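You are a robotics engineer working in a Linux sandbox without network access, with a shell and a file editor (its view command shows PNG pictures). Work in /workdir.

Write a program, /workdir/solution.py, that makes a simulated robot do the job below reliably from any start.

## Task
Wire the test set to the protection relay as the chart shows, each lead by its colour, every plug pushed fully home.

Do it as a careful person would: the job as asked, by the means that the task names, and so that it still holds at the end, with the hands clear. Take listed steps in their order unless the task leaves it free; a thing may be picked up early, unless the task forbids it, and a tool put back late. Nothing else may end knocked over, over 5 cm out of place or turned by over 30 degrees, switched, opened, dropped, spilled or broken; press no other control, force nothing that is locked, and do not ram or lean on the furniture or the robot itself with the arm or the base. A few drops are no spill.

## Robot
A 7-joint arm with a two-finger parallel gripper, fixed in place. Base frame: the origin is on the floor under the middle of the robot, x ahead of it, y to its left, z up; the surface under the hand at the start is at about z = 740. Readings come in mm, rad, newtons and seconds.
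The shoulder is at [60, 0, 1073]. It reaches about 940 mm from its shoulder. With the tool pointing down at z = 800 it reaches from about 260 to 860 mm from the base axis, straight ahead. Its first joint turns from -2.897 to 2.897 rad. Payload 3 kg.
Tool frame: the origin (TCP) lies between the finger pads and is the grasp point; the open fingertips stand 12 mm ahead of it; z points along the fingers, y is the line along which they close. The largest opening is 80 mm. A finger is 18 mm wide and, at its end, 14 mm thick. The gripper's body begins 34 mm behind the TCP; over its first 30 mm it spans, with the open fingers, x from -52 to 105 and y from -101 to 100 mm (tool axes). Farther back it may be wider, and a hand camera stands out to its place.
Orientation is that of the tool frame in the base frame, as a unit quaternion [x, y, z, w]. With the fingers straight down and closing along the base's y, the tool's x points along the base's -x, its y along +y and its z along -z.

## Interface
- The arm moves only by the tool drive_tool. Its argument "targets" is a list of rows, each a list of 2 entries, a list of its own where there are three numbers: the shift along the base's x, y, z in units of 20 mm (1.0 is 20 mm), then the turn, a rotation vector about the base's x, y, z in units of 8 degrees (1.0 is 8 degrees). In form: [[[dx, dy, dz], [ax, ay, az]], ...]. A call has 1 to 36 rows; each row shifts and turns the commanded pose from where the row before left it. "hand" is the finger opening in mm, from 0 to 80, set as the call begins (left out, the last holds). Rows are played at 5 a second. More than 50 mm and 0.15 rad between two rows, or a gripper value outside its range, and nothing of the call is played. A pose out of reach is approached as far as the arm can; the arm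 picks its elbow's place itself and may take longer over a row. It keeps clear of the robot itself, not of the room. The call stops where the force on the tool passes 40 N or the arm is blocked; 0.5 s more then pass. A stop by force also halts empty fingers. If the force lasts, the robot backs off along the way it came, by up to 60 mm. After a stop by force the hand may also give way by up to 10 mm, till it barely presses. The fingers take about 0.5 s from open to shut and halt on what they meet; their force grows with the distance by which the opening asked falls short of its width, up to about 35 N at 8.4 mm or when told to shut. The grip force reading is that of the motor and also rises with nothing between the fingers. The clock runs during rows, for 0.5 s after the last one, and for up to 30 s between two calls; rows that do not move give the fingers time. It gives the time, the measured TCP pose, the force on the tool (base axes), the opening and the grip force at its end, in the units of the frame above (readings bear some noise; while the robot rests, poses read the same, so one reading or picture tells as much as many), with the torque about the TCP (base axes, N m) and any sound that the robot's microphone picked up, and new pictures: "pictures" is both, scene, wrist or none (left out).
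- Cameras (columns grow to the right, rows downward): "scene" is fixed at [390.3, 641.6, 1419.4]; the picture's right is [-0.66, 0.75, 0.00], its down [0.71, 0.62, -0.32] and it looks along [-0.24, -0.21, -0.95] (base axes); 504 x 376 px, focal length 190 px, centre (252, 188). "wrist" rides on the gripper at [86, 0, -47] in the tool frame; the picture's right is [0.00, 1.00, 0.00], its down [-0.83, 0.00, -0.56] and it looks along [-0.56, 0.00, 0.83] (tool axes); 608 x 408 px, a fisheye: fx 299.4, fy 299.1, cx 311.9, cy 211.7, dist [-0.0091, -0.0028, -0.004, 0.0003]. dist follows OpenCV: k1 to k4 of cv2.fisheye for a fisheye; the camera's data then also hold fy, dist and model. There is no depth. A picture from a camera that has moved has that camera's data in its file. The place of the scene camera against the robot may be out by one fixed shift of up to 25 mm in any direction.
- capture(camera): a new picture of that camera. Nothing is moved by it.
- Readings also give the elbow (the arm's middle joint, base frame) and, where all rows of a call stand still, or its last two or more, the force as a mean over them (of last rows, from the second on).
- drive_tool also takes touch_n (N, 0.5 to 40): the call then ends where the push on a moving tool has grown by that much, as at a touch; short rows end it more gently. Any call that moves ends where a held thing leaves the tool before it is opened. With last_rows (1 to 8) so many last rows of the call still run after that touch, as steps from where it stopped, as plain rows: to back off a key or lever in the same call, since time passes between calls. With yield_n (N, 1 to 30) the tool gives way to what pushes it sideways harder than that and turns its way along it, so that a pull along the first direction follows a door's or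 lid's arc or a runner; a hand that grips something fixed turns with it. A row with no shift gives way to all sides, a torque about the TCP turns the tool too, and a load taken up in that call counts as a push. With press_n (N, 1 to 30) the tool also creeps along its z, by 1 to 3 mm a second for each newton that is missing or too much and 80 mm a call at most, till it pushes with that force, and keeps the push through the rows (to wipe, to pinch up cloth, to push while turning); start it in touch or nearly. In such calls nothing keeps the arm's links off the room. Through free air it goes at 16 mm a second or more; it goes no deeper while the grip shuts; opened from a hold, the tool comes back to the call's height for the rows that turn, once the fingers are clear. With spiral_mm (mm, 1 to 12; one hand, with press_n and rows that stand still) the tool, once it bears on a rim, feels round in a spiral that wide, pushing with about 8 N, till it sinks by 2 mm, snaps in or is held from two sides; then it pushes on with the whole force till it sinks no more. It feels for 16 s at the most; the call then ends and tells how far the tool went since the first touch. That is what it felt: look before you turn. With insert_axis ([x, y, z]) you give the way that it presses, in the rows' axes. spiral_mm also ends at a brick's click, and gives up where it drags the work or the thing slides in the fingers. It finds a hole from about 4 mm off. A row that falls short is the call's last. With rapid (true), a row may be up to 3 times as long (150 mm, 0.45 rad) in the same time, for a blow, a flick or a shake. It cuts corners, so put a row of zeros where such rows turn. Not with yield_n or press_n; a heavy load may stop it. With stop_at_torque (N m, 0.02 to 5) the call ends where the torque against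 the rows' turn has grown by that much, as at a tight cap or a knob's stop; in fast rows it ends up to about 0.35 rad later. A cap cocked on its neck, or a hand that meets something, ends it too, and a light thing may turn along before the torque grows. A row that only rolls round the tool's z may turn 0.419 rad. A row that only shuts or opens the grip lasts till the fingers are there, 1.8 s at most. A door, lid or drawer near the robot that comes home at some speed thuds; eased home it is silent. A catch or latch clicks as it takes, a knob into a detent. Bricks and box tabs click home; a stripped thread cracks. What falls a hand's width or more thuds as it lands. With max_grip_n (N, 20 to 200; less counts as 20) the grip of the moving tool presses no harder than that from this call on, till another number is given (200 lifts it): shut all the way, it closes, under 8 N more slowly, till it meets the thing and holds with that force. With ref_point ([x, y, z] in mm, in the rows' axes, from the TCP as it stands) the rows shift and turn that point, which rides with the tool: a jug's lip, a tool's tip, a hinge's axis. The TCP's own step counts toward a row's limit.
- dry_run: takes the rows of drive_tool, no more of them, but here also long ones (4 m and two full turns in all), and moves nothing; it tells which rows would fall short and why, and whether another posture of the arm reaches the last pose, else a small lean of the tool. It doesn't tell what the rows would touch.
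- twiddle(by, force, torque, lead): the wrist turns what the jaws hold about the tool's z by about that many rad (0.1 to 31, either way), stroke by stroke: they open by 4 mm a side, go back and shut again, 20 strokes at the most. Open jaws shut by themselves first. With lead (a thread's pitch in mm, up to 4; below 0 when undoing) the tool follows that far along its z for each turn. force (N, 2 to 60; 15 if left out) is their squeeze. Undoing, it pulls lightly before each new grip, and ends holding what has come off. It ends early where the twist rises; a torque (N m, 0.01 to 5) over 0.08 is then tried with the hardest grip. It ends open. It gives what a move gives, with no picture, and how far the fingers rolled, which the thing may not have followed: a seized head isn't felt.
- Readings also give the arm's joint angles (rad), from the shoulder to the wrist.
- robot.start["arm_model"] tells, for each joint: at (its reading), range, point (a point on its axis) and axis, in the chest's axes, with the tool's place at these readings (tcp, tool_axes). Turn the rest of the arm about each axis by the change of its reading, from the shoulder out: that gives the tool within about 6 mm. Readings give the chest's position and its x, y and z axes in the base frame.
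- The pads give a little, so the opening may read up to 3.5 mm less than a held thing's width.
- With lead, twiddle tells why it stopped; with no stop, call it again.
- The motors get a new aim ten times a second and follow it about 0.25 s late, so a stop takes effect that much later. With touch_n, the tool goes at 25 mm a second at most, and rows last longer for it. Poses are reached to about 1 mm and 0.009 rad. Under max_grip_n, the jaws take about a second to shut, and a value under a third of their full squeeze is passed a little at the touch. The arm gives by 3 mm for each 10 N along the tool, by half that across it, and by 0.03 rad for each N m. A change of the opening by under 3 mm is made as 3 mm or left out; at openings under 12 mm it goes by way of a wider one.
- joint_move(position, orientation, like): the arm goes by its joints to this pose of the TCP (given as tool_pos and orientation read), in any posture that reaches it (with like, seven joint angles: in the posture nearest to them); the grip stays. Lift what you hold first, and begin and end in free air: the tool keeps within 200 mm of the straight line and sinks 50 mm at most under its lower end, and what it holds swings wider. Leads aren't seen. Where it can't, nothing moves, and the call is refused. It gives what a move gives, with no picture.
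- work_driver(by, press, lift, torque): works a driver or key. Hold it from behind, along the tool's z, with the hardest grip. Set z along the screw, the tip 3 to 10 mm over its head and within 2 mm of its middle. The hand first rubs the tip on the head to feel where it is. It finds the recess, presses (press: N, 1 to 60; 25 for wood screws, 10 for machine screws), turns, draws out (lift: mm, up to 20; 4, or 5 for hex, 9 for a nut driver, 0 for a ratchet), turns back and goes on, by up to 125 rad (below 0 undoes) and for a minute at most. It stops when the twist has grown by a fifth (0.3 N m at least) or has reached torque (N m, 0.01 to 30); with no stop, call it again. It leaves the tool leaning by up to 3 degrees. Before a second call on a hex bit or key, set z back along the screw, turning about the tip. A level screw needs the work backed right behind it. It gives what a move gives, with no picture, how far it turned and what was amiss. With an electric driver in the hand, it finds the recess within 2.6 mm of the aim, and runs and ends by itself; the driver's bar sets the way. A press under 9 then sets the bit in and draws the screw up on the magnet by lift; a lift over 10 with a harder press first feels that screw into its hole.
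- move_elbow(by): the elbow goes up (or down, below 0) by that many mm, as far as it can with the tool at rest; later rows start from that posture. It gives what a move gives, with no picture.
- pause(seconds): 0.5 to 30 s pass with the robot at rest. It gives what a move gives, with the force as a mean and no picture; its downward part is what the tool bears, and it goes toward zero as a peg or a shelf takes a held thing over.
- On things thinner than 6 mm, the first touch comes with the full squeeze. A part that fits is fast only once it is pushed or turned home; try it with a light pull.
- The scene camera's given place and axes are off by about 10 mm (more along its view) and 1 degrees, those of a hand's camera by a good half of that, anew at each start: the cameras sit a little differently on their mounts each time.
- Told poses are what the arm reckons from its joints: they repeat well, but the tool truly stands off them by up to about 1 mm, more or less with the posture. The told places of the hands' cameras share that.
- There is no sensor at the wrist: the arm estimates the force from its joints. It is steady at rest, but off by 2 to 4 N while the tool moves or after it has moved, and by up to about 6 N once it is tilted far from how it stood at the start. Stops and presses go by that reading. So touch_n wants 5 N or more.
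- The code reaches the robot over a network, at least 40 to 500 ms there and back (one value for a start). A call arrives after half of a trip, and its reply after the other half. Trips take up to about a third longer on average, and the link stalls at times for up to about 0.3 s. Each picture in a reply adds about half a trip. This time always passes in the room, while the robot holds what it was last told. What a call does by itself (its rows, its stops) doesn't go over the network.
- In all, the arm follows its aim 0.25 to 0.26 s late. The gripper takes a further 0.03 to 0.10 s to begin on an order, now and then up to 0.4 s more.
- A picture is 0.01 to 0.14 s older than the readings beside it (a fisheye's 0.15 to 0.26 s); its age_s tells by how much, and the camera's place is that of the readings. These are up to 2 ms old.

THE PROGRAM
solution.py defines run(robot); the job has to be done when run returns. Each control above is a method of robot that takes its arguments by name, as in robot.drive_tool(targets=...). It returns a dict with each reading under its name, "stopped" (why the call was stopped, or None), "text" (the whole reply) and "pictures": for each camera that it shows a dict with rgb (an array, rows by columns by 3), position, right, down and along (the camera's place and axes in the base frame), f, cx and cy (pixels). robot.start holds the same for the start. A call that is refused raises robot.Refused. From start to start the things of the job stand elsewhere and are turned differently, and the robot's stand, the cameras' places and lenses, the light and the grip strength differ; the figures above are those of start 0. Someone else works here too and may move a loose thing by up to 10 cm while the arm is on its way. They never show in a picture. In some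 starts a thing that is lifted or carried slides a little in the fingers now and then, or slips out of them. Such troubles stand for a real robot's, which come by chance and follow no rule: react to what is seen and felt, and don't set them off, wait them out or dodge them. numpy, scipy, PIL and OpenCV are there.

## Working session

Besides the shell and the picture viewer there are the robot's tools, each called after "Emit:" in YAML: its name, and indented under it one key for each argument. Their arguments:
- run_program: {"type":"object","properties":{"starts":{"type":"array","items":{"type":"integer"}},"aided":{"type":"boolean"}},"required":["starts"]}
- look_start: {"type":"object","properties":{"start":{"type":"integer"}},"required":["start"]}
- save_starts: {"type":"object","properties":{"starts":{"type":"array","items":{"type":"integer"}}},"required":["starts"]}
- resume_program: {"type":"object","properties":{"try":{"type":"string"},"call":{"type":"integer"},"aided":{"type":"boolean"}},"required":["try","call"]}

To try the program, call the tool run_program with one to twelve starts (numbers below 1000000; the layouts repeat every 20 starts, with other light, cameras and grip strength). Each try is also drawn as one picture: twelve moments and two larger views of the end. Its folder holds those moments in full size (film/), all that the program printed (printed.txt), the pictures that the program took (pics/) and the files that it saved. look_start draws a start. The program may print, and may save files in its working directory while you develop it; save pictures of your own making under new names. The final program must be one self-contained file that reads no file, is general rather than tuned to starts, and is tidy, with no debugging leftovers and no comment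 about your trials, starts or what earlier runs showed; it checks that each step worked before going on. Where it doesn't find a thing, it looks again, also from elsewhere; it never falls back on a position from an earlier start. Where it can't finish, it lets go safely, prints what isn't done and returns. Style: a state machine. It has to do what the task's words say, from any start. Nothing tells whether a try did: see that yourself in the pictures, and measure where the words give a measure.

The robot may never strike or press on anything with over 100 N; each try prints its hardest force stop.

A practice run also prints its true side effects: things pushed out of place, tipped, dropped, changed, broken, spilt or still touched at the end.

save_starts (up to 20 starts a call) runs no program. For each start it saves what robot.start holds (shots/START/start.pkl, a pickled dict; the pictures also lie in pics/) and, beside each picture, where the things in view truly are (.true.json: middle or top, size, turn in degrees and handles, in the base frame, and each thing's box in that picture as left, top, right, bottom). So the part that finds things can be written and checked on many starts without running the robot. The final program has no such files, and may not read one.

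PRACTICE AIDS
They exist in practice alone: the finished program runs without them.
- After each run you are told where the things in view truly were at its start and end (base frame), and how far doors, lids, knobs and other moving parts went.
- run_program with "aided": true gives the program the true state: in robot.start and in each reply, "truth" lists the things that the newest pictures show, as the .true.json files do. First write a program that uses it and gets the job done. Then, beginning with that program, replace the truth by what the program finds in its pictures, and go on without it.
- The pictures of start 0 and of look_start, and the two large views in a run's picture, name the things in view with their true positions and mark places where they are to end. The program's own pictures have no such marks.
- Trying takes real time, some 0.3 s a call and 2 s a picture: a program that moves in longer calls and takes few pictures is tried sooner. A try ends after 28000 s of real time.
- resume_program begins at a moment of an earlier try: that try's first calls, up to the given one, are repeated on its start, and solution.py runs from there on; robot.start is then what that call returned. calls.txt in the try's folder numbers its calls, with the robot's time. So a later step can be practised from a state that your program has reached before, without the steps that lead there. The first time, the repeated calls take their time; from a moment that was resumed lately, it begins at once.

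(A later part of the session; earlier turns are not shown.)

Emit:
run_program:
  starts: [23,25,26,27,28,29,30,32,34,35,36,39]

```text
start 23: the program ran to its end; ended at 892 s after 255 calls; force stops 0; side effects: none; picture: runs/015_start23/film.png
truly, at the start (base frame, mm): red test lead middle [323.0, -89.0, 743.0]; red plug middle [467.0, -85.0, 746.0], turned -98.0 degrees; red plug middle [461.0, -130.0, 746.0], turned -98.0 degrees; yellow test lead middle [450.0, 236.0, 743.0]; yellow plug middle [590.0, 269.0, 746.0], turned -86.0 degrees; yellow plug middle [593.0, 224.0, 746.0], turned -86.0 degrees; blue test lead middle [387.0, -237.0, 743.0]; blue plug middle [529.0, -229.0, 746.0], turned -95.0 degrees; blue plug middle [526.0, -274.0, 746.0], turned -95.0 degrees; black test lead middle [414.0, 111.0, 743.0]; black plug middle [556.0, 125.0, 746.0], turned -93.0 degrees; black plug middle [554.0, 80.0, 746.0], turned -93.0 degrees; green test lead middle [358.0, -309.0, 743.0]; green plug middle [501.0, -323.0, 746.0], turned -106.0 degrees; green plug middle [488.0, -366.0, 746.0], turned -106.0 degrees; white test lead middle [374.0, -14.0, 743.0]
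truly, at the end (base frame, mm): red test lead middle [485.0, -7.0, 761.0]; red plug middle [597.0, 145.0, 785.0], turned -90.0 degrees; red plug middle [595.0, -137.0, 785.0], turned -93.0 degrees; yellow test lead middle [497.0, -51.0, 769.0]; yellow plug middle [591.0, -213.0, 785.0], turned -93.0 degrees; yellow plug middle [597.0, 107.0, 785.0], turned -90.0 degrees; blue test lead middle [494.0, -107.0, 774.0]; blue plug middle [597.0, 69.0, 785.0], turned -90.0 degrees; blue plug middle [587.0, -289.0, 785.0], turned -93.0 degrees; black test lead middle [474.0, -51.0, 766.0]; black plug middle [593.0, -175.0, 785.0], turned -93.0 degrees; black plug middle [597.0, 31.0, 785.0], turned -90.0 degrees; green test lead middle [493.0, -164.0, 770.0]; green plug middle [585.0, -327.0, 785.0], turned -93.0 degrees; green plug middle [598.0, -7.0, 785.0], turned -90.0 degrees; white test lead middle [480.0, -144.0, 766.0]
chart: red to 1, yellow to 3, blue to 5, black to 2, green to 6, white to 4
All six leads are wired as the chart shows, every plug home.
wall 2266

start 25: the program ran to its end; ended at 932 s after 272 calls; force stops 1, the hardest at 40 N; side effects: none; picture: runs/015_start25/film.png
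truly, at the start (base frame, mm): red test lead middle [442.0, 225.0, 743.0]; red plug middle [523.0, 344.0, 746.0], turned -43.0 degrees; red plug middle [556.0, 313.0, 746.0], turned -43.0 degrees; yellow test lead middle [220.0, 480.0, 743.0]; yellow plug middle [319.0, 584.0, 746.0], turned -52.0 degrees; yellow plug middle [346.0, 549.0, 746.0], turned -52.0 degrees; blue test lead middle [496.0, 123.0, 744.0]; blue plug middle [555.0, 232.0, 746.0], turned -54.0 degrees; blue plug middle [612.0, 229.0, 746.0], turned -39.0 degrees; black test lead middle [305.0, 354.0, 743.0]; black plug middle [373.0, 481.0, 746.0], turned -36.0 degrees; black plug middle [409.0, 453.0, 746.0], turned -45.0 degrees; green test lead middle [514.0, 89.0, 743.0]; green plug middle [621.0, 186.0, 746.0], turned -55.0 degrees; green plug middle [647.0, 144.0, 746.0], turned -58.0 degrees; white test lead middle [346.0, 312.0, 744.0]
truly, at the end (base frame, mm): red test lead middle [427.0, 430.0, 783.0]; red plug middle [590.0, 396.0, 785.0], turned -44.0 degrees; red plug middle [391.0, 596.0, 785.0], turned -45.0 degrees; yellow test lead middle [463.0, 387.0, 772.0]; yellow plug middle [645.0, 344.0, 785.0], turned -44.0 degrees; yellow plug middle [418.0, 569.0, 785.0], turned -45.0 degrees; blue test lead middle [512.0, 341.0, 774.0]; blue plug middle [700.0, 291.0, 785.0], turned -44.0 degrees; blue plug middle [444.0, 542.0, 785.0], turned -45.0 degrees; black test lead middle [452.0, 381.0, 761.0]; black plug middle [617.0, 370.0, 785.0], turned -44.0 degrees; black plug middle [471.0, 515.0, 785.0], turned -45.0 degrees; green test lead middle [541.0, 304.0, 769.0]; green plug middle [498.0, 488.0, 785.0], turned -45.0 degrees; green plug middle [727.0, 265.0, 785.0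], turned -44.0 degrees; white test lead middle [517.0, 296.0, 760.0]
chart: red to 1, yellow to 3, blue to 5, black to 2, green to 6, white to 4
All six leads are wired as the chart shows, every plug home.
wall 2538

start 26: the program ran to its end; ended at 942 s after 273 calls; force stops 0; side effects: none; picture: runs/015_start26/film.png
truly, at the start (base frame, mm): red test lead middle [358.0, 177.0, 743.0]; red plug middle [450.0, 279.0, 746.0], turned -51.0 degrees; red plug middle [482.0, 256.0, 746.0], turned -54.0 degrees; yellow test lead middle [195.0, 458.0, 743.0]; yellow plug middle [293.0, 564.0, 746.0], turned -52.0 degrees; yellow plug middle [321.0, 528.0, 746.0], turned -52.0 degrees; blue test lead middle [458.0, 90.0, 745.0]; blue plug middle [496.0, 218.0, 746.0], turned -33.0 degrees; blue plug middle [553.0, 209.0, 747.0], turned -41.0 degrees; black test lead middle [266.0, 315.0, 743.0]; black plug middle [349.0, 432.0, 746.0], turned -44.0 degrees; black plug middle [381.0, 400.0, 746.0], turned -44.0 degrees; green test lead middle [481.0, 104.0, 743.0]; green plug middle [606.0, 173.0, 746.0], turned -71.0 degrees; green plug middle [622.0, 131.0, 746.0], turned -71.0 degrees; white test lead middle [370.0, 268.0, 744.0]
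truly, at the end (base frame, mm): red test lead middle [371.0, 389.0, 760.0]; red plug middle [355.0, 560.0, 785.0], turned -45.0 degrees; red plug middle [554.0, 370.0, 785.0], turned -45.0 degrees; yellow test lead middle [419.0, 343.0, 765.0]; yellow plug middle [382.0, 533.0, 785.0], turned -45.0 degrees; yellow plug middle [607.0, 316.0, 785.0], turned -45.0 degrees; blue test lead middle [467.0, 310.0, 767.0]; blue plug middle [409.0, 506.0, 785.0], turned -45.0 degrees; blue plug middle [661.0, 262.0, 785.0], turned -45.0 degrees; black test lead middle [427.0, 330.0, 761.0]; black plug middle [580.0, 343.0, 785.0], turned -45.0 degrees; black plug middle [436.0, 480.0, 785.0], turned -45.0 degrees; green test lead middle [509.0, 284.0, 773.0]; green plug middle [688.0, 235.0, 785.0], turned -45.0 degrees; green plug middle [463.0, 453.0, 785.0], turned -45.0 degrees; white test lead middle [477.0, 261.0, 759.0]
chart: red to 1, yellow to 3, blue to 5, black to 2, green to 6, white to 4
blue lead: the fingers shut to 0 mm, not on the lead alone
All six leads are wired as the chart shows, every plug home.
wall 2711

start 27: the program ran to its end; ended at 1374 s after 414 calls; force stops 0; side effects: none; picture: runs/015_start27/film.png
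truly, at the start (base frame, mm): red test lead middle [357.0, -74.0, 743.0]; red plug middle [498.0, -48.0, 746.0], turned -89.0 degrees; red plug middle [499.0, -93.0, 746.0], turned -89.0 degrees; yellow test lead middle [385.0, 268.0, 743.0]; yellow plug middle [528.0, 275.0, 746.0], turned -96.0 degrees; yellow plug middle [523.0, 230.0, 746.0], turned -96.0 degrees; blue test lead middle [358.0, -180.0, 743.0]; blue plug middle [501.0, -168.0, 746.0], turned -94.0 degrees; blue plug middle [498.0, -212.0, 746.0], turned -94.0 degrees; black test lead middle [399.0, 35.0, 744.0]; black plug middle [515.0, 123.0, 746.0], turned -61.0 degrees; black plug middle [526.0, 92.0, 746.0], turned -51.0 degrees; green test lead middle [321.0, -332.0, 743.0]; green plug middle [451.0, -272.0, 746.0], turned -74.0 degrees; green plug middle [463.0, -315.0, 746.0], turned -74.0 degrees; white test lead middle [407.0, 5.0, 743.0]
truly, at the end (base frame, mm): red test lead middle [480.0, 49.0, 759.0]; red plug middle [597.0, 195.0, 785.0], turned -90.0 degrees; red plug middle [598.0, -86.0, 785.0], turned -90.0 degrees; yellow test lead middle [535.0, -20.0, 780.0]; yellow plug middle [597.0, 157.0, 785.0], turned -90.0 degrees; yellow plug middle [599.0, -162.0, 785.0], turned -90.0 degrees; blue test lead middle [501.0, -59.0, 768.0]; blue plug middle [597.0, 119.0, 785.0], turned -90.0 degrees; blue plug middle [599.0, -238.0, 785.0], turned -90.0 degrees; black test lead middle [506.0, -17.0, 764.0]; black plug middle [598.0, -124.0, 785.0], turned -89.0 degrees; black plug middle [598.0, 81.0, 785.0], turned 93.0 degrees; green test lead middle [499.0, -116.0, 771.0]; green plug middle [600.0, -276.0, 785.0], turned -90.0 degrees; green plug middle [598.0, 43.0, 785.0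], turned -90.0 degrees; white test lead middle [491.0, -96.0, 759.0]
chart: red to 1, yellow to 3, blue to 5, black to 2, green to 6, white to 4
black lead: the fingers shut to 0 mm, not on the lead alone
yellow lead: the plug slipped in the fingers
yellow lead: the hand met something on its way down
yellow lead: the hand met something on its way down
yellow lead: the hand met something on its way down
yellow lead: the hand met something on its way down
All six leads are wired as the chart shows, every plug home.
wall 3268

start 28: the program ran to its end; ended at 1142 s after 291 calls; force stops 0; side effects: none; picture: runs/015_start28/film.png
truly, at the start (base frame, mm): red test lead middle [335.0, 227.0, 743.0]; red plug middle [380.0, 364.0, 746.0], turned -27.0 degrees; red plug middle [420.0, 343.0, 746.0], turned -27.0 degrees; yellow test lead middle [100.0, 539.0, 743.0]; yellow plug middle [173.0, 663.0, 746.0], turned -39.0 degrees; yellow plug middle [208.0, 634.0, 746.0], turned -39.0 degrees; blue test lead middle [443.0, 186.0, 743.0]; blue plug middle [510.0, 318.0, 746.0], turned -34.0 degrees; blue plug middle [538.0, 288.0, 746.0], turned -36.0 degrees; black test lead middle [166.0, 448.0, 743.0]; black plug middle [256.0, 560.0, 746.0], turned -48.0 degrees; black plug middle [286.0, 526.0, 746.0], turned -48.0 degrees; green test lead middle [450.0, 116.0, 743.0]; green plug middle [549.0, 219.0, 746.0], turned -49.0 degrees; green plug middle [576.0, 185.0, 746.0], turned -53.0 degrees; white test lead middle [242.0, 383.0, 743.0]
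truly, at the end (base frame, mm): red test lead middle [324.0, 458.0, 768.0]; red plug middle [486.0, 434.0, 785.0], turned -46.0 degrees; red plug middle [278.0, 619.0, 785.0], turned -44.0 degrees; yellow test lead middle [357.0, 428.0, 772.0]; yellow plug middle [539.0, 379.0, 785.0], turned 105.0 degrees; yellow plug middle [305.0, 593.0, 785.0], turned -44.0 degrees; blue test lead middle [397.0, 369.0, 766.0]; blue plug middle [332.0, 566.0, 785.0], turned -44.0 degrees; blue plug middle [591.0, 325.0, 785.0], turned -46.0 degrees; black test lead middle [356.0, 392.0, 760.0]; black plug middle [512.0, 407.0, 785.0], turned -46.0 degrees; black plug middle [359.0, 540.0, 785.0], turned -44.0 degrees; green test lead middle [424.0, 327.0, 765.0]; green plug middle [386.0, 513.0, 785.0], turned -44.0 degrees; green plug middle [618.0, 297.0, 785.0], turned -46.0 degrees; white test lead middle [385.0, 349.0, 758.0]
chart: red to 1, yellow to 3, blue to 5, black to 2, green to 6, white to 4
yellow lead: the plug did not go home
All six leads are wired as the chart shows, every plug home.
wall 2960

start 29: the program ran to its end; ended at 1292 s after 388 calls; force stops 0; side effects: none; picture: runs/015_start29/film.png
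truly, at the start (base frame, mm): red test lead middle [446.0, 302.0, 743.0]; red plug middle [549.0, 393.0, 746.0], turned -60.0 degrees; red plug middle [581.0, 364.0, 746.0], turned -57.0 degrees; yellow test lead middle [340.0, 573.0, 744.0]; yellow plug middle [354.0, 714.0, 746.0], turned -17.0 degrees; yellow plug middle [399.0, 705.0, 746.0], turned -15.0 degrees; blue test lead middle [582.0, 132.0, 744.0]; blue plug middle [602.0, 274.0, 746.0], turned -16.0 degrees; blue plug middle [643.0, 261.0, 746.0], turned -22.0 degrees; black test lead middle [305.0, 491.0, 743.0]; black plug middle [440.0, 532.0, 747.0], turned -84.0 degrees; black plug middle [450.0, 490.0, 746.0], turned -80.0 degrees; green test lead middle [601.0, 104.0, 744.0]; green plug middle [696.0, 207.0, 746.0], turned -49.0 degrees; white test lead middle [416.0, 357.0, 743.0]; white plug middle [503.0, 478.0, 746.0], turned -44.0 degrees
truly, at the end (base frame, mm): red test lead middle [459.0, 459.0, 772.0]; red plug middle [627.0, 444.0, 785.0], turned -49.0 degrees; red plug middle [426.0, 631.0, 785.0], turned -45.0 degrees; yellow test lead middle [500.0, 415.0, 772.0]; yellow plug middle [453.0, 604.0, 785.0], turned -62.0 degrees; yellow plug middle [677.0, 387.0, 785.0], turned -52.0 degrees; blue test lead middle [533.0, 379.0, 762.0]; blue plug middle [480.0, 577.0, 785.0], turned -45.0 degrees; blue plug middle [727.0, 329.0, 785.0], turned -49.0 degrees; black test lead middle [512.0, 402.0, 773.0]; black plug middle [652.0, 415.0, 785.0], turned -49.0 degrees; black plug middle [507.0, 550.0, 785.0], turned -45.0 degrees; green test lead middle [567.0, 349.0, 766.0]; green plug middle [534.0, 524.0, 785.0], turned 135.0 degrees; green plug middle [753.0, 301.0, 785.0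], turned 122.0 degrees; white test lead middle [558.0, 387.0, 763.0]
chart: red to 1, yellow to 3, blue to 5, black to 2, green to 6, white to 4
white lead: the fingers shut to 0 mm, not on the lead alone
white lead: the fingers shut to 0 mm, not on the lead alone
white lead: the hand met something on its way down
yellow lead: no place was found at which it can be taken
All six leads are wired as the chart shows, every plug home.
wall 3734

start 30: the program ran to its end; ended at 1350 s after 439 calls; force stops 0; side effects: none; picture: runs/015_start30/film.png
truly, at the start (base frame, mm): red test lead middle [396.0, -142.0, 744.0]; red plug middle [501.0, -55.0, 746.0], turned -68.0 degrees; red plug middle [541.0, -98.0, 746.0], turned -67.0 degrees; yellow test lead middle [375.0, 178.0, 743.0]; yellow plug middle [514.0, 214.0, 746.0], turned -84.0 degrees; yellow plug middle [519.0, 169.0, 746.0], turned -84.0 degrees; blue test lead middle [394.0, -180.0, 744.0]; blue plug middle [534.0, -190.0, 746.0], turned -99.0 degrees; blue plug middle [533.0, -214.0, 746.0], turned -95.0 degrees; black test lead middle [404.0, 110.0, 743.0]; black plug middle [545.0, 133.0, 746.0], turned -90.0 degrees; black plug middle [545.0, 88.0, 746.0], turned -90.0 degrees; green test lead middle [336.0, -352.0, 743.0]; green plug middle [453.0, -269.0, 746.0], turned -64.0 degrees; green plug middle [473.0, -309.0, 746.0], turned -64.0 degrees; white test lead middle [349.0, 49.0, 743.0]
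truly, at the end (base frame, mm): red test lead middle [471.0, 40.0, 757.0]; red plug middle [588.0, 193.0, 785.0], turned -87.0 degrees; red plug middle [584.0, -98.0, 785.0], turned -87.0 degrees; yellow test lead middle [482.0, -16.0, 770.0]; yellow plug middle [590.0, 155.0, 785.0], turned -87.0 degrees; yellow plug middle [588.0, -174.0, 785.0], turned -87.0 degrees; blue test lead middle [499.0, -70.0, 765.0]; blue plug middle [591.0, 117.0, 785.0], turned -87.0 degrees; blue plug middle [591.0, -249.0, 785.0], turned -88.0 degrees; black test lead middle [549.0, 19.0, 783.0]; black plug middle [586.0, -135.0, 785.0], turned -88.0 degrees; black plug middle [592.0, 79.0, 785.0], turned -88.0 degrees; green test lead middle [498.0, -125.0, 771.0]; green plug middle [593.0, -287.0, 785.0], turned -87.0 degrees; green plug middle [594.0, 41.0, 785.0], turned -87.0 degrees; white test lead middle [485.0, -86.0, 762.0]
chart: red to 1, yellow to 3, blue to 5, black to 2, green to 6, white to 4
blue lead: the fingers shut to 0 mm, not on the lead alone
blue lead: the fingers shut to 0 mm, not on the lead alone
blue lead: the plug did not go home
blue lead: the fingers shut to 16 mm, not on the lead alone
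blue lead: the fingers shut to 16 mm, not on the lead alone
blue lead: the fingers shut to 15 mm, not on the lead alone
yellow lead: there is no room for the hand at its plug
yellow lead: there is no room for the hand at its plug
yellow lead: there is no room for the hand at its plug
yellow lead: there is no room for the hand at its plug
yellow lead: the hand met something on its way down
yellow lead: the hand met something on its way down
All six leads are wired as the chart shows, every plug home.
wall 3539

start 32: the program ran to its end; ended at 906 s after 271 calls; force stops 4, the hardest at 50 N; side effects: none; picture: runs/015_start32/film.png
truly, at the start (base frame, mm): red test lead middle [108.0, -388.0, 743.0]; red plug middle [222.0, -471.0, 746.0], turned -136.0 degrees; red plug middle [196.0, -505.0, 746.0], turned -135.0 degrees; yellow test lead middle [300.0, -229.0, 745.0]; yellow plug middle [442.0, -235.0, 746.0], turned -104.0 degrees; yellow plug middle [436.0, -280.0, 747.0], turned -102.0 degrees; blue test lead middle [32.0, -505.0, 743.0]; blue plug middle [164.0, -560.0, 746.0], turned -122.0 degrees; blue plug middle [141.0, -598.0, 746.0], turned -122.0 degrees; black test lead middle [315.0, -222.0, 743.0]; black plug middle [405.0, -333.0, 746.0], turned -149.0 degrees; black plug middle [366.0, -356.0, 746.0], turned -146.0 degrees; green test lead middle [-70.0, -632.0, 743.0]; green plug middle [73.0, -648.0, 746.0], turned -105.0 degrees; green plug middle [61.0, -691.0, 746.0], turned -105.0 degrees; white test lead middle [189.0, -382.0, 743.0]
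truly, at the end (base frame, mm): red test lead middle [318.0, -391.0, 775.0]; red plug middle [491.0, -356.0, 785.0], turned 44.0 degrees; red plug middle [292.0, -553.0, 785.0], turned -135.0 degrees; yellow test lead middle [288.0, -429.0, 774.0]; yellow plug middle [238.0, -607.0, 785.0], turned -135.0 degrees; yellow plug middle [464.0, -381.0, 785.0], turned -137.0 degrees; blue test lead middle [242.0, -464.0, 782.0]; blue plug middle [436.0, -407.0, 785.0], turned -137.0 degrees; blue plug middle [184.0, -661.0, 785.0], turned -135.0 degrees; black test lead middle [264.0, -428.0, 757.0]; black plug middle [265.0, -580.0, 785.0], turned -135.0 degrees; black plug middle [408.0, -433.0, 785.0], turned -137.0 degrees; green test lead middle [201.0, -505.0, 773.0]; green plug middle [157.0, -688.0, 785.0], turned -135.0 degrees; green plug middle [381.0, -459.0, 785.0], turned -137.0 degrees; white test lead middle [239.0, -454.0, 776.0]
chart: red to 1, yellow to 3, blue to 5, black to 2, green to 6, white to 4
All six leads are wired as the chart shows, every plug home.
wall 2359

start 34: the program ran to its end; ended at 807 s after 234 calls; force stops 1, the hardest at 40 N; side effects: none; picture: runs/015_start34/film.png
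truly, at the start (base frame, mm): red test lead middle [363.0, 167.0, 743.0]; red plug middle [475.0, 256.0, 746.0], turned -61.0 degrees; red plug middle [497.0, 217.0, 746.0], turned -61.0 degrees; yellow test lead middle [229.0, 351.0, 743.0]; yellow plug middle [314.0, 467.0, 746.0], turned -45.0 degrees; yellow plug middle [346.0, 435.0, 746.0], turned -45.0 degrees; blue test lead middle [468.0, 117.0, 743.0]; blue plug middle [582.0, 203.0, 746.0], turned -62.0 degrees; blue plug middle [604.0, 163.0, 746.0], turned -62.0 degrees; black test lead middle [283.0, 295.0, 743.0]; black plug middle [370.0, 409.0, 746.0], turned -46.0 degrees; black plug middle [401.0, 376.0, 746.0], turned -46.0 degrees; green test lead middle [565.0, 43.0, 743.0]; green plug middle [676.0, 133.0, 746.0], turned -60.0 degrees; green plug middle [699.0, 95.0, 746.0], turned -60.0 degrees; white test lead middle [424.0, 228.0, 747.0]
truly, at the end (base frame, mm): red test lead middle [405.0, 341.0, 764.0]; red plug middle [391.0, 525.0, 785.0], turned -45.0 degrees; red plug middle [589.0, 327.0, 785.0], turned -45.0 degrees; yellow test lead middle [459.0, 316.0, 767.0]; yellow plug middle [642.0, 273.0, 785.0], turned -45.0 degrees; yellow plug middle [418.0, 498.0, 785.0], turned -45.0 degrees; blue test lead middle [500.0, 276.0, 775.0]; blue plug middle [444.0, 471.0, 785.0], turned -45.0 degrees; blue plug middle [696.0, 220.0, 785.0], turned -45.0 degrees; black test lead middle [460.0, 296.0, 762.0]; black plug middle [615.0, 300.0, 785.0], turned -45.0 degrees; black plug middle [471.0, 444.0, 785.0], turned -45.0 degrees; green test lead middle [541.0, 236.0, 771.0]; green plug middle [723.0, 193.0, 785.0], turned -45.0 degrees; green plug middle [498.0, 418.0, 785.0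], turned -45.0 degrees; white test lead middle [506.0, 227.0, 758.0]
chart: red to 1, yellow to 3, blue to 5, black to 2, green to 6, white to 4
All six leads are wired as the chart shows, every plug home.
wall 2063

start 35: the program ran to its end; ended at 1475 s after 437 calls; force stops 1, the hardest at 40 N; side effects: none; picture: runs/015_start35/film.png
truly, at the start (base frame, mm): red test lead middle [372.0, -176.0, 743.0]; red plug middle [512.0, -135.0, 746.0], turned -78.0 degrees; red plug middle [512.0, -180.0, 746.0], turned -85.0 degrees; yellow test lead middle [410.0, 130.0, 743.0]; yellow plug middle [546.0, 175.0, 746.0], turned -82.0 degrees; yellow plug middle [554.0, 132.0, 746.0], turned -85.0 degrees; blue test lead middle [417.0, -234.0, 743.0]; blue plug middle [558.0, -229.0, 746.0], turned -93.0 degrees; blue plug middle [557.0, -274.0, 746.0], turned -94.0 degrees; black test lead middle [394.0, 89.0, 743.0]; black plug middle [536.0, 81.0, 746.0], turned -95.0 degrees; black plug middle [529.0, 42.0, 746.0], turned -99.0 degrees; green test lead middle [405.0, -324.0, 743.0]; green plug middle [546.0, -355.0, 746.0], turned -111.0 degrees; green plug middle [529.0, -397.0, 746.0], turned -111.0 degrees; white test lead middle [347.0, -28.0, 743.0]
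truly, at the end (base frame, mm): red test lead middle [493.0, -14.0, 764.0]; red plug middle [598.0, -135.0, 785.0], turned -90.0 degrees; red plug middle [597.0, 145.0, 785.0], turned -90.0 degrees; yellow test lead middle [488.0, -50.0, 770.0]; yellow plug middle [598.0, -211.0, 785.0], turned 55.0 degrees; yellow plug middle [597.0, 107.0, 785.0], turned -162.0 degrees; blue test lead middle [497.0, -103.0, 767.0]; blue plug middle [597.0, 69.0, 785.0], turned -90.0 degrees; blue plug middle [597.0, -287.0, 785.0], turned -90.0 degrees; black test lead middle [476.0, -56.0, 762.0]; black plug middle [597.0, 31.0, 785.0], turned -90.0 degrees; black plug middle [598.0, -173.0, 785.0], turned -90.0 degrees; green test lead middle [499.0, -165.0, 770.0]; green plug middle [597.0, -325.0, 785.0], turned -90.0 degrees; green plug middle [597.0, -7.0, 785.0], turned -90.0 degrees; white test lead middle [484.0, -147.0, 761.0]
chart: red to 1, yellow to 3, blue to 5, black to 2, green to 6, white to 4
black lead: the fingers shut to 24 mm, not on the lead alone
yellow lead: the fingers shut to 6 mm, not on the lead alone
yellow lead: its plug has come out again
All six leads are wired as the chart shows, every plug home.
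wall 3813

start 36: the program ran to its end; ended at 846 s after 250 calls; force stops 0; side effects: none; picture: runs/015_start36/film.png
truly, at the start (base frame, mm): red test lead middle [371.0, -60.0, 743.0]; red plug middle [513.0, -42.0, 746.0], turned -92.0 degrees; red plug middle [511.0, -87.0, 746.0], turned -92.0 degrees; yellow test lead middle [417.0, 162.0, 743.0]; yellow plug middle [559.0, 184.0, 746.0], turned -90.0 degrees; yellow plug middle [559.0, 139.0, 746.0], turned -90.0 degrees; blue test lead middle [443.0, -148.0, 743.0]; blue plug middle [586.0, -140.0, 746.0], turned -96.0 degrees; blue plug middle [582.0, -185.0, 746.0], turned -96.0 degrees; black test lead middle [429.0, 57.0, 743.0]; black plug middle [572.0, 65.0, 746.0], turned -96.0 degrees; black plug middle [568.0, 20.0, 746.0], turned -96.0 degrees; green test lead middle [417.0, -396.0, 743.0]; green plug middle [540.0, -323.0, 746.0], turned -68.0 degrees; green plug middle [557.0, -365.0, 746.0], turned -68.0 degrees; white test lead middle [451.0, -40.0, 743.0]
truly, at the end (base frame, mm): red test lead middle [540.0, -28.0, 765.0]; red plug middle [647.0, -157.0, 785.0], turned 74.0 degrees; red plug middle [647.0, 145.0, 785.0], turned -21.0 degrees; yellow test lead middle [560.0, -67.0, 773.0]; yellow plug middle [659.0, -232.0, 785.0], turned -81.0 degrees; yellow plug middle [647.0, 107.0, 785.0], turned -90.0 degrees; blue test lead middle [571.0, -123.0, 774.0]; blue plug middle [647.0, 69.0, 785.0], turned -90.0 degrees; blue plug middle [671.0, -307.0, 785.0], turned -82.0 degrees; black test lead middle [527.0, -77.0, 761.0]; black plug middle [647.0, 31.0, 785.0], turned -90.0 degrees; black plug middle [653.0, -194.0, 785.0], turned -81.0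 degrees; green test lead middle [571.0, -182.0, 769.0]; green plug middle [677.0, -344.0, 785.0], turned -81.0 degrees; green plug middle [648.0, -7.0, 785.0], turned -90.0 degrees; white test lead middle [556.0, -159.0, 763.0]
chart: red to 1, yellow to 3, blue to 5, black to 2, green to 6, white to 4
black lead: the hand met something on its way down
All six leads are wired as the chart shows, every plug home.
wall 2386

start 39: the program ran to its end; ended at 1279 s after 373 calls; force stops 1, the hardest at 40 N; side effects: none; picture: runs/015_start39/film.png
truly, at the start (base frame, mm): red test lead middle [361.0, -135.0, 743.0]; red plug middle [504.0, -126.0, 746.0], turned -96.0 degrees; red plug middle [500.0, -171.0, 746.0], turned -96.0 degrees; yellow test lead middle [407.0, 227.0, 743.0]; yellow plug middle [550.0, 211.0, 746.0], turned -105.0 degrees; yellow plug middle [538.0, 168.0, 746.0], turned -105.0 degrees; blue test lead middle [338.0, -237.0, 743.0]; blue plug middle [480.0, -218.0, 746.0], turned -91.0 degrees; blue plug middle [479.0, -263.0, 746.0], turned -91.0 degrees; black test lead middle [360.0, 55.0, 743.0]; black plug middle [494.0, 105.0, 746.0], turned -79.0 degrees; black plug middle [503.0, 61.0, 746.0], turned -79.0 degrees; green test lead middle [454.0, -310.0, 743.0]; green plug middle [559.0, -218.0, 746.0], turned -85.0 degrees; green plug middle [563.0, -263.0, 746.0], turned -85.0 degrees; white test lead middle [410.0, -70.0, 743.0]
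truly, at the end (base frame, mm): red test lead middle [550.0, 9.0, 793.0]; red plug middle [608.0, -147.0, 785.0], turned -82.0 degrees; red plug middle [606.0, 145.0, 785.0], turned -91.0 degrees; yellow test lead middle [520.0, -62.0, 768.0]; yellow plug middle [619.0, -222.0, 785.0], turned -82.0 degrees; yellow plug middle [605.0, 107.0, 785.0], turned -90.0 degrees; blue test lead middle [542.0, -128.0, 782.0]; blue plug middle [603.0, 69.0, 785.0], turned -90.0 degrees; blue plug middle [630.0, -297.0, 785.0], turned -82.0 degrees; black test lead middle [573.0, -38.0, 817.0]; black plug middle [604.0, 32.0, 785.0], turned -91.0 degrees; black plug middle [614.0, -184.0, 785.0], turned -82.0 degrees; green test lead middle [538.0, -184.0, 792.0]; green plug middle [636.0, -334.0, 785.0], turned -82.0 degrees; green plug middle [604.0, -7.0, 785.0], turned -91.0 degrees; white test lead middle [489.0, -172.0, 765.0]
chart: red to 1, yellow to 3, blue to 5, black to 2, green to 6, white to 4
black lead: the hand met something on its way down
black lead: the hand met something on its way down
All six leads are wired as the chart shows, every plug home.
wall 3424
```

```bash
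cd /workdir; grep -H "STOP\|hooked\|TXT\|pressed" runs/015_*/notes.txt | grep -v "out of reach" | cut -c1-220; echo; grep -c "out of reach" runs/015_*/notes.txt; grep -h "high" runs/015_*/notes.txt | grep False | cut -c1-120; ls runs/015_start39 runs/015_start39/film
```

```text
runs/015_start23/notes.txt:[29 81s] hooked [ 0.  -0.8  2. ] [-11. -46.  65.]
runs/015_start23/notes.txt:[46 150s] hooked [0.9 0.4 2. ] [-20. 236.  66.]
runs/015_start23/notes.txt:[91 311s] hooked [-0.6 -0.4  0.2] [ -14. -160.   65.]
runs/015_start23/notes.txt:[107 358s] hooked [ 0.2 -0.4  1.7] [-13. 122.  66.]
runs/015_start23/notes.txt:[138 476s] hooked [-0.2 -0.5  1.7] [-13. -84.  67.]
runs/015_start23/notes.txt:[211 749s] hooked [-0.5 -0.4  2.5] [ -15. -121.   65.]
runs/015_start23/notes.txt:[227 793s] hooked [ 1.2 -0.7  1.6] [ -17. -236.   66.]
runs/015_start23/notes.txt:[245 868s] hooked [ 0.6 -1.3  2. ] [-13.  84.  65.]
runs/015_start25/notes.txt:[29 83s] hooked [ 0.  -4.3  0.7] [-15.  46.  65.]
runs/015_start25/notes.txt:[72 229s] hooked [ 0.4 -2.   3.7] [ -13. -159.   66.]
runs/015_start25/notes.txt:[88 277s] hooked [-0.2 -2.5  2.6] [-15. -46.  66.]
runs/015_start25/notes.txt:[105 353s] hooked [ 0.8 -0.8  0.4] [-14. 235.  65.]
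runs/015_start25/notes.txt:[121 402s] hooked [ 1.4 -1.1  3.4] [-11. 121.  65.]
runs/015_start25/notes.txt:[154 512s] hooked [ 0.9 -1.3  1.8] [-14. 197.  66.]
runs/015_start25/notes.txt:[171 588s] hooked [-0.9 -1.4  2.7] [ -15. -121.   65.]
runs/015_start25/notes.txt:[187 637s] hooked [-0.6 -2.   1.2] [ -13. -235.   67.]
runs/015_start25/notes.txt:[204 707s] hooked [ 0.8 -1.9  2. ] [-15.  84.  66.]
runs/015_start25/notes.txt:[220 756s] hooked [-0.2 -1.6  3.8] [ -15. -197.   65.]
runs/015_start25/notes.txt:[262 908s] hooked [-0.9 -1.7  0.9] [-14. 160.  65.]
runs/015_start26/notes.txt:[31 83s] hooked [ 0.6 -0.4 -1.7] [-18.  42.  65.]
runs/015_start26/notes.txt:[48 152s] hooked [ 0.9 -1.3 -1. ] [ -14. -156.   65.]
runs/015_start26/notes.txt:[64 198s] hooked [ 0.8 -0.1 -2.1] [-18. 119.  64.]
runs/015_start26/notes.txt:[81 272s] hooked [ 1.  -0.4 -2. ] [-12. -81.  66.]
runs/015_start26/notes.txt:[98 322s] hooked [ 0.2  0.5 -1.3] [-13. -42.  65.]
runs/015_start26/notes.txt:[130 445s] hooked [ 1.2 -0.4 -2.4] [-22. 233.  65.]
runs/015_start26/notes.txt:[146 494s] hooked [ 0.5 -0.8 -1.9] [-23. 194.  66.]
runs/015_start26/notes.txt:[205 699s] hooked [-0.5 -0.6 -1.3] [ -15. -195.   66.]
runs/015_start27/notes.txt:[29 82s] hooked [-0.3 -0.1 -1.5] [-15. -45.  66.]
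runs/015_start27/notes.txt:[46 153s] hooked [-1.  -0.  -0.2] [-12. 235.  65.]
runs/015_start27/notes.txt:[62 199s] hooked [-0.   0.2 -1.1] [-15.  45.  66.]
runs/015_start27/notes.txt:[79 272s] hooked [-0.1 -0.6  0.2] [ -22. -159.   64.]
runs/015_start27/notes.txt:[96 330s] hooked [-0.1  0.1  0.1] [-14. -83.  66.]
runs/015_start27/notes.txt:[217 716s] hooked [ 0.1 -0.3 -1.2] [-264.  190.   -1.]
runs/015_start27/notes.txt:[219 718s] hooked [ 0.5  0.2 -0.7] [-264.  190.   -1.]
runs/015_start27/notes.txt:[221 722s] hooked [ 0.4 -0.5 -1.9] [-263.  189.   13.]
runs/015_start27/notes.txt:[223 724s] hooked [ 0.6 -0.  -1. ] [-263.  190.   11.]
runs/015_start27/notes.txt:[225 725s] hooked [ 0.8 -0.8 -1.2] [-262.  189.   11.]
runs/015_start27/notes.txt:[342 1124s] hooked [-0.2  0.3 -0.6] [ -15. -197.   65.]
runs/015_start27/notes.txt:[373 1232s] hooked [ 0.4  0.1 -0.2] [-14. 158.  65.]
runs/015_start27/notes.txt:[404 1350s] hooked [ 0.3  0.4 -1.5] [-14.  82.  65.]
runs/015_start28/notes.txt:[45 169s] hooked [-0.8  2.   0.6] [-24. 233.  65.]
runs/015_start28/notes.txt:[61 221s] hooked [-0.7  1.8  1.6] [-20.  43.  65.]
runs/015_start28/notes.txt:[91 339s] hooked [0.4 1.1 2.3] [  -8. -157.   66.]
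runs/015_start28/notes.txt:[179 674s] hooked [-1.4  1.9  1.1] [-23. 157.  66.]
runs/015_start28/notes.txt:[195 727s] hooked [-0.5  1.2  1.7] [-24. 195.  64.]
runs/015_start28/notes.txt:[218 859s] hooked [-0.5  1.6  2.4] [-101.  331.   61.]
runs/015_start28/notes.txt:[251 996s] hooked [-0.5  1.2  1.9] [  -7. -234.   66.]
runs/015_start29/notes.txt:[29 86s] hooked [ 0.1 -0.3  0.3] [ -6. -42.  65.]
runs/015_start29/notes.txt:[46 160s] hooked [-1.  -1.8 -0.9] [-23. 232.  66.]
runs/015_start29/notes.txt:[62 208s] hooked [-0.6 -1.2 -1.9] [-20.  42.  66.]
runs/015_start29/notes.txt:[109 356s] hooked [ 0.9  0.4 -1.6] [-241.   92.   61.]
runs/015_start29/notes.txt:[125 402s] hooked [ 4.9 -3.3 -2.3] [-270.  109.  111.]
runs/015_start29/notes.txt:[192 648s] hooked [ 1.1  0.2 -0.4] [ -8. -79.  66.]
runs/015_start29/notes.txt:[221 738s] hooked [-0.2 -1.8 -0.5] [-25. 194.  65.]
runs/015_start29/notes.txt:[277 916s] hooked [-0.2 -1.3 -0.2] [  -7. -118.   66.]
runs/015_start29/notes.txt:[321 1065s] hooked [-0.2  0.5  0.1] [-22. 156.  65.]
runs/015_start29/notes.txt:[349 1149s] hooked [ 1.5  0.1 -0.7] [ -16. -232.   66.]
runs/015_start29/notes.txt:[378 1268s] hooked [-1.1 -0.9 -1.1] [-20.  80.  66.]
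runs/015_start30/notes.txt:[59 198s] hooked [-0.8 -0.7  0.5] [-7. 49. 66.]
runs/015_start30/notes.txt:[76 272s] hooked [ 0.5 -1.1 -0.2] [ -22. -163.   65.]
runs/015_start30/notes.txt:[92 318s] hooked [-1.4  0.   0.2] [ -6. 125.  65.]
runs/015_start30/notes.txt:[109 392s] hooked [-0.9 -0.3  1.8] [-22. -87.  64.]
runs/015_start30/notes.txt:[146 511s] hooked [-0.4 -0.2  0.7] [-233.  131.  105.]
runs/015_start30/notes.txt:[182 646s] hooked [-0.5 -0.4 -0.2] [ -19. -201.   66.]
runs/015_start30/notes.txt:[243 831s] hooked [-0.  -0.8  1.3] [ -8. 163.  65.]
runs/015_start30/notes.txt:[260 880s] hooked [-0.8 -0.6  1. ] [ -7. 201.  65.]
runs/015_start30/notes.txt:[276 926s] hooked [-0.9 -0.7  1. ] [-224.   69.   79.]
runs/015_start30/notes.txt:[279 928s] hooked [ 0.6 -0.3  0.2] [-225.   70.   82.]
runs/015_start30/notes.txt:[282 931s] hooked [-1.  -0.4  0.3] [-225.   67.   85.]
runs/015_start30/notes.txt:[285 933s] hooked [-0.7 -0.9  0.3] [-225.   69.   88.]
runs/015_start30/notes.txt:[288 936s] hooked [ 0.8 -1.4  0.5] [-225.   67.   90.]
runs/015_start30/notes.txt:[333 1057s] hooked [-0.3 -0.7  0.5] [-246.  107.   76.]
runs/015_start30/notes.txt:[336 1060s] hooked [ 0.2 -0.6 -0.6] [-241.  112.   90.]
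runs/015_start30/notes.txt:[339 1063s] hooked [ 0.3 -0.8 -0.5] [-241.  112.   90.]
runs/015_start30/notes.txt:[351 1090s] hooked [-0.4 -0.8  0.8] [-254.  113.   65.]
runs/015_start30/notes.txt:[354 1093s] hooked [-0.4 -1.  -0.1] [-250.  117.   74.]
runs/015_start30/notes.txt:[357 1095s] hooked [-0.4 -0.8 -0.1] [-250.  117.   74.]
runs/015_start30/notes.txt:[360 1098s] hooked [-0.6 -0.9 -0.3] [-248.  119.   80.]
runs/015_start30/notes.txt:[363 1100s] hooked [-0.5 -0.9 -0.2] [-248.  119.   80.]
runs/015_start30/notes.txt:[392 1200s] hooked [-0.3 -0.6  1.3] [ -24. -126.   65.]
runs/015_start30/notes.txt:[425 1319s] hooked [-3.3  1.  -4.6] [-14.  88.  10.]
runs/015_start30/notes.txt:[427 1323s] hooked [-1.9 -3.  -3.1] [-17.  87.  48.]
runs/015_start30/notes.txt:[429 1326s] hooked [-0.1 -1.3  1.1] [-21.  83.  57.]
runs/015_start32/notes.txt:[45 145s] hooked [ 0.2 -0.8 -0.3] [ -10. -159.   65.]
runs/015_start32/notes.txt:[76 262s] hooked [ 0.6 -0.7 -0.3] [-12. -84.  66.]
runs/015_start32/notes.txt:[129 434s] hooked [ 8.3 -4.3 -3.6] [-203.   20.   52.]
runs/015_start32/notes.txt:[132 437s] hooked [ 6.  -1.8 -5.3] [-184.   20.   68.]
runs/015_start32/notes.txt:[135 440s] hooked [18.2 -3.3 -7.7] [-171.   23.   88.]
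runs/015_start32/notes.txt:[153 517s] hooked [0.6 0.  0. ] [-16. 235.  65.]
runs/015_start32/notes.txt:[186 637s] hooked [ 0.4  0.2 -0.3] [ -12. -122.   65.]
runs/015_start32/notes.txt:[202 680s] hooked [-0.4  0.1  1. ] [  -8. -197.   65.]
runs/015_start32/notes.txt:[219 748s] hooked [-0.2  1.3 -0.7] [-22. 159.  65.]
runs/015_start32/notes.txt:[235 792s] hooked [-0.6  0.1 -0.5] [  -9. -236.   65.]
runs/015_start32/notes.txt:[252 864s] hooked [-0.2  0.4  0.2] [-20.  83.  66.]
runs/015_start32/notes.txt:[266 896s] pressed (5, 0) False [ 1.5 -0.   0. ]
runs/015_start32/notes.txt:[268 900s] hooked [ 0.4 -1.3  0.1] [-20.  44.  65.]
runs/015_start34/notes.txt:[29 83s] hooked [-1.1  0.1 -1.5] [-15.  45.  66.]
runs/015_start34/notes.txt:[46 153s] hooked [-1.5  1.1 -3.2] [ -15. -159.   65.]
runs/015_start34/notes.txt:[62 203s] hooked [-1.1  1.2 -2.6] [-15. -45.  65.]
runs/015_start34/notes.txt:[79 273s] hooked [-2.2  0.5 -1.5] [-24. 235.  66.]
runs/015_start34/notes.txt:[95 322s] hooked [-1.3  0.2 -3.3] [-16. 120.  67.]
runs/015_start34/notes.txt:[140 473s] hooked [-1.5 -0.9 -0.5] [-16. 196.  66.]
runs/015_start34/notes.txt:[157 549s] hooked [-2.5  1.4 -0.5] [ -15. -120.   66.]
runs/015_start34/notes.txt:[174 597s] hooked [-0.1 -0.1  0.6] [ -14. -197.   66.]
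runs/015_start34/notes.txt:[206 708s] hooked [-1.1 -0.3 -1.8] [ -15. -235.   66.]
runs/015_start34/notes.txt:[223 781s] hooked [ 0.  -0.6 -2.3] [-17.  83.  66.]
runs/015_start35/notes.txt:[30 87s] hooked [ 0.7 -0.8 -1.2] [-15.  45.  65.]
runs/015_start35/notes.txt:[105 388s] hooked [-0.3 -1.8  0.2] [ -14. -197.   66.]
runs/015_start35/notes.txt:[148 542s] hooked [ 0.8 -1.   0. ] [-16. 159.  66.]
runs/015_start35/notes.txt:[173 630s] hooked [ 1.  -0.2  1.3] [-224.  159.  144.]
runs/015_start35/notes.txt:[191 687s] hooked [ 0.2 -0.4  1. ] [-15. 121.  66.]
runs/015_start35/notes.txt:[262 911s] hooked [ 0.3 -1.1  0.4] [-17. 196.  65.]
runs/015_start35/notes.txt:[289 991s] hooked [ 1.3 -0.5  0.3] [-136.  159.   62.]
runs/015_start35/notes.txt:[314 1071s] hooked [0.4 0.2 0.2] [-165.  155.   61.]
runs/015_start35/notes.txt:[329 1114s] hooked [-0.1 -0.4 -0.1] [-156.  154.   62.]
runs/015_start35/notes.txt:[341 1144s] TXT heard: pop
runs/015_start36/notes.txt:[30 80s] hooked [ 1.3  0.5 -2.3] [-11.  49.  65.]
runs/015_start36/notes.txt:[47 152s] hooked [ 0.3  1.4 -1.7] [ -21. -162.   65.]
runs/015_start36/notes.txt:[93 311s] hooked [ 1.1  2.2 -1.3] [ -15. -200.   65.]
runs/015_start36/notes.txt:[150 501s] hooked [ 1.   0.5 -1.8] [-12. 124.  66.]
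runs/015_start36/notes.txt:[175 582s] hooked [0.5 1.4 0.2] [-16. -87.  65.]
runs/015_start36/notes.txt:[192 626s] hooked [-0.3  1.7 -1.1] [-12. 200.  66.]
runs/015_start36/notes.txt:[239 821s] hooked [-0.5  1.1 -0.5] [-15.  86.  65.]
runs/015_start39/notes.txt:[29 85s] hooked [ 0.8  0.1 -1.2] [-12.  45.  66.]
runs/015_start39/notes.txt:[46 156s] hooked [ 0.4 -1.6  0.5] [ -16. -159.   65.]
runs/015_start39/notes.txt:[62 205s] hooked [ 1.3  0.1 -0.3] [-17. -44.  65.]
runs/015_start39/notes.txt:[80 283s] hooked [-0.1 -1.5  0.5] [-14. 236.  65.]
runs/015_start39/notes.txt:[109 379s] hooked [ 2.9 -0.7 -0.5] [-13. 121.  65.]
runs/015_start39/notes.txt:[141 485s] hooked [ 1.2 -1.3  2.2] [-243.  152.  116.]
runs/015_start39/notes.txt:[161 550s] hooked [ 0.4  0.2 -3.9] [-17. -81. 152.]
runs/015_start39/notes.txt:[164 560s] hooked [ 1.5 -1.2 -1.9] [-15. -62. 147.]
runs/015_start39/notes.txt:[167 570s] hooked [ 0.6  3.4 -2.5] [ -10. -104.  158.]
runs/015_start39/notes.txt:[183 621s] hooked [ 3.9 -1.   0.5] [-11. 197.  66.]
runs/015_start39/notes.txt:[233 809s] hooked [ 4.  -1.8  0.9] [ -15. -198.   65.]
runs/015_start39/notes.txt:[263 912s] hooked [-0.7 -3.9  0.4] [-14. 161.  30.]
runs/015_start39/notes.txt:[265 915s] hooked [-1.4 -3.1 -3.4] [-19. 154.  43.]
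runs/015_start39/notes.txt:[267 917s] hooked [-2.3 -3.8 -3.7] [-20. 150.  46.]
runs/015_start39/notes.txt:[269 920s] hooked [ 0.  -2.9 -4.4] [-26. 146.  52.]
runs/015_start39/notes.txt:[271 923s] hooked [-0.1 -2.1 -4.5] [-27. 143.  52.]
runs/015_start39/notes.txt:[351 1220s] hooked [ 2.3 -1.9  1. ] [-14.  81.  67.]
runs/015_start39/notes.txt:[365 1256s] pressed (3, 0) False [ 1.8  0.4 -0.6]
runs/015_start39/notes.txt:[367 1266s] hooked [ 2.9 -3.8 -0.4] [-14. 127.  64.]
runs/015_start39/notes.txt:[370 1270s] hooked [-2.8 -7.4 -4.5] [-15. 122.  71.]

runs/015_start23/notes.txt:0
runs/015_start25/notes.txt:0
runs/015_start26/notes.txt:0
runs/015_start27/notes.txt:6
runs/015_start28/notes.txt:0
runs/015_start29/notes.txt:2
runs/015_start30/notes.txt:34
runs/015_start32/notes.txt:0
runs/015_start34/notes.txt:0
runs/015_start35/notes.txt:2
runs/015_start36/notes.txt:0
runs/015_start39/notes.txt:1
[132 438s] high False [-85. 188. 147.] [3.7, -0.6, -2.3]
[228 766s] high False [-162. -106.  142.] [2.7, 3.1, -5.0]
[106 358s] high False [-110.  168.  144.] [1.4, 0.9, -5.4]
[186 653s] high False [-68. 160.  50.] [-0.5, 0.9, -0.2]
[241 843s] high False [-138.   48.   75.] [5.5, -0.7, -4.6]
[169 560s] high False [-84.  97.  96.] [2.7, 1.4, -5.6]
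[257 883s] high False [-137. -113.  159.] [4.6, -0.3, -4.0]
runs/015_start39:
calls.txt
film
film.png
notes.txt
pics
printed.txt
rec
solution.py

runs/015_start39/film:
00_0s.png
01_40s.png
02_77s.png
03_136s.png
04_205s.png
05_308s.png
06_388s.png
07_545s.png
08_762s.png
09_948s.png
10_1110s.png
11_1279s.png
```

View /workdir/runs/015_start39/film.png

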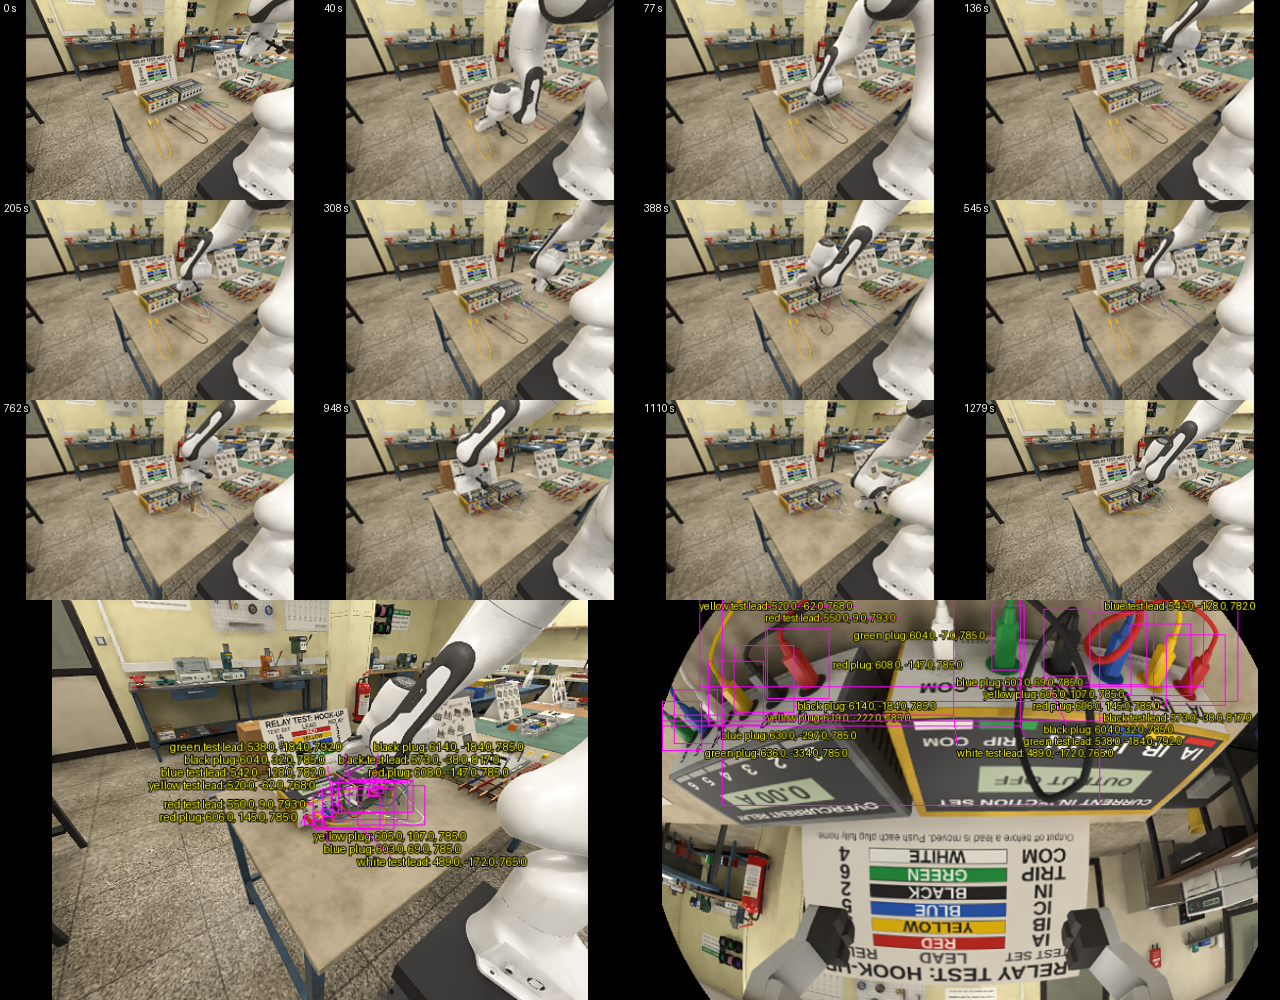

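```bash
cd /workdir; sed -n 20,34p runs/015_start23/calls.txt | cut -c1-330; echo; sed -n 268,290p runs/015_start30/calls.txt | cut -c1-300; echo; grep -n -i "force\b\|stop" runs/015_start32/calls.txt | head -20 | cut -c1-250
```

```text
20 53.8 s drive_tool
21 55.8 s drive_tool
22 60.4 s drive_tool
23 61.6 s drive_tool
24 69.1 s drive_tool
25 71.7 s drive_tool
26 73.8 s drive_tool
27 76.2 s drive_tool
28 78.1 s drive_tool
29 81.0 s drive_tool
30 82.7 s drive_tool
31 83.6 s drive_tool
32 88.2 s drive_tool
33 90.6 s drive_tool
34 93.1 s drive_tool

268 901.7 s drive_tool
269 904.1 s drive_tool
270 908.8 s drive_tool
271 910.0 s drive_tool
272 915.9 s drive_tool
273 917.2 s drive_tool
274 918.4 s drive_tool
275 922.8 s drive_tool
276 925.5 s drive_tool
277 926.4 s drive_tool
278 927.2 s drive_tool
279 928.1 s drive_tool
280 928.9 s drive_tool
281 929.8 s drive_tool
282 930.6 s drive_tool
283 931.4 s drive_tool
284 932.3 s drive_tool
285 933.1 s drive_tool
286 934.0 s drive_tool
287 934.8 s drive_tool
288 935.7 s drive_tool
289 936.6 s drive_tool
290 937.5 s drive_tool
```

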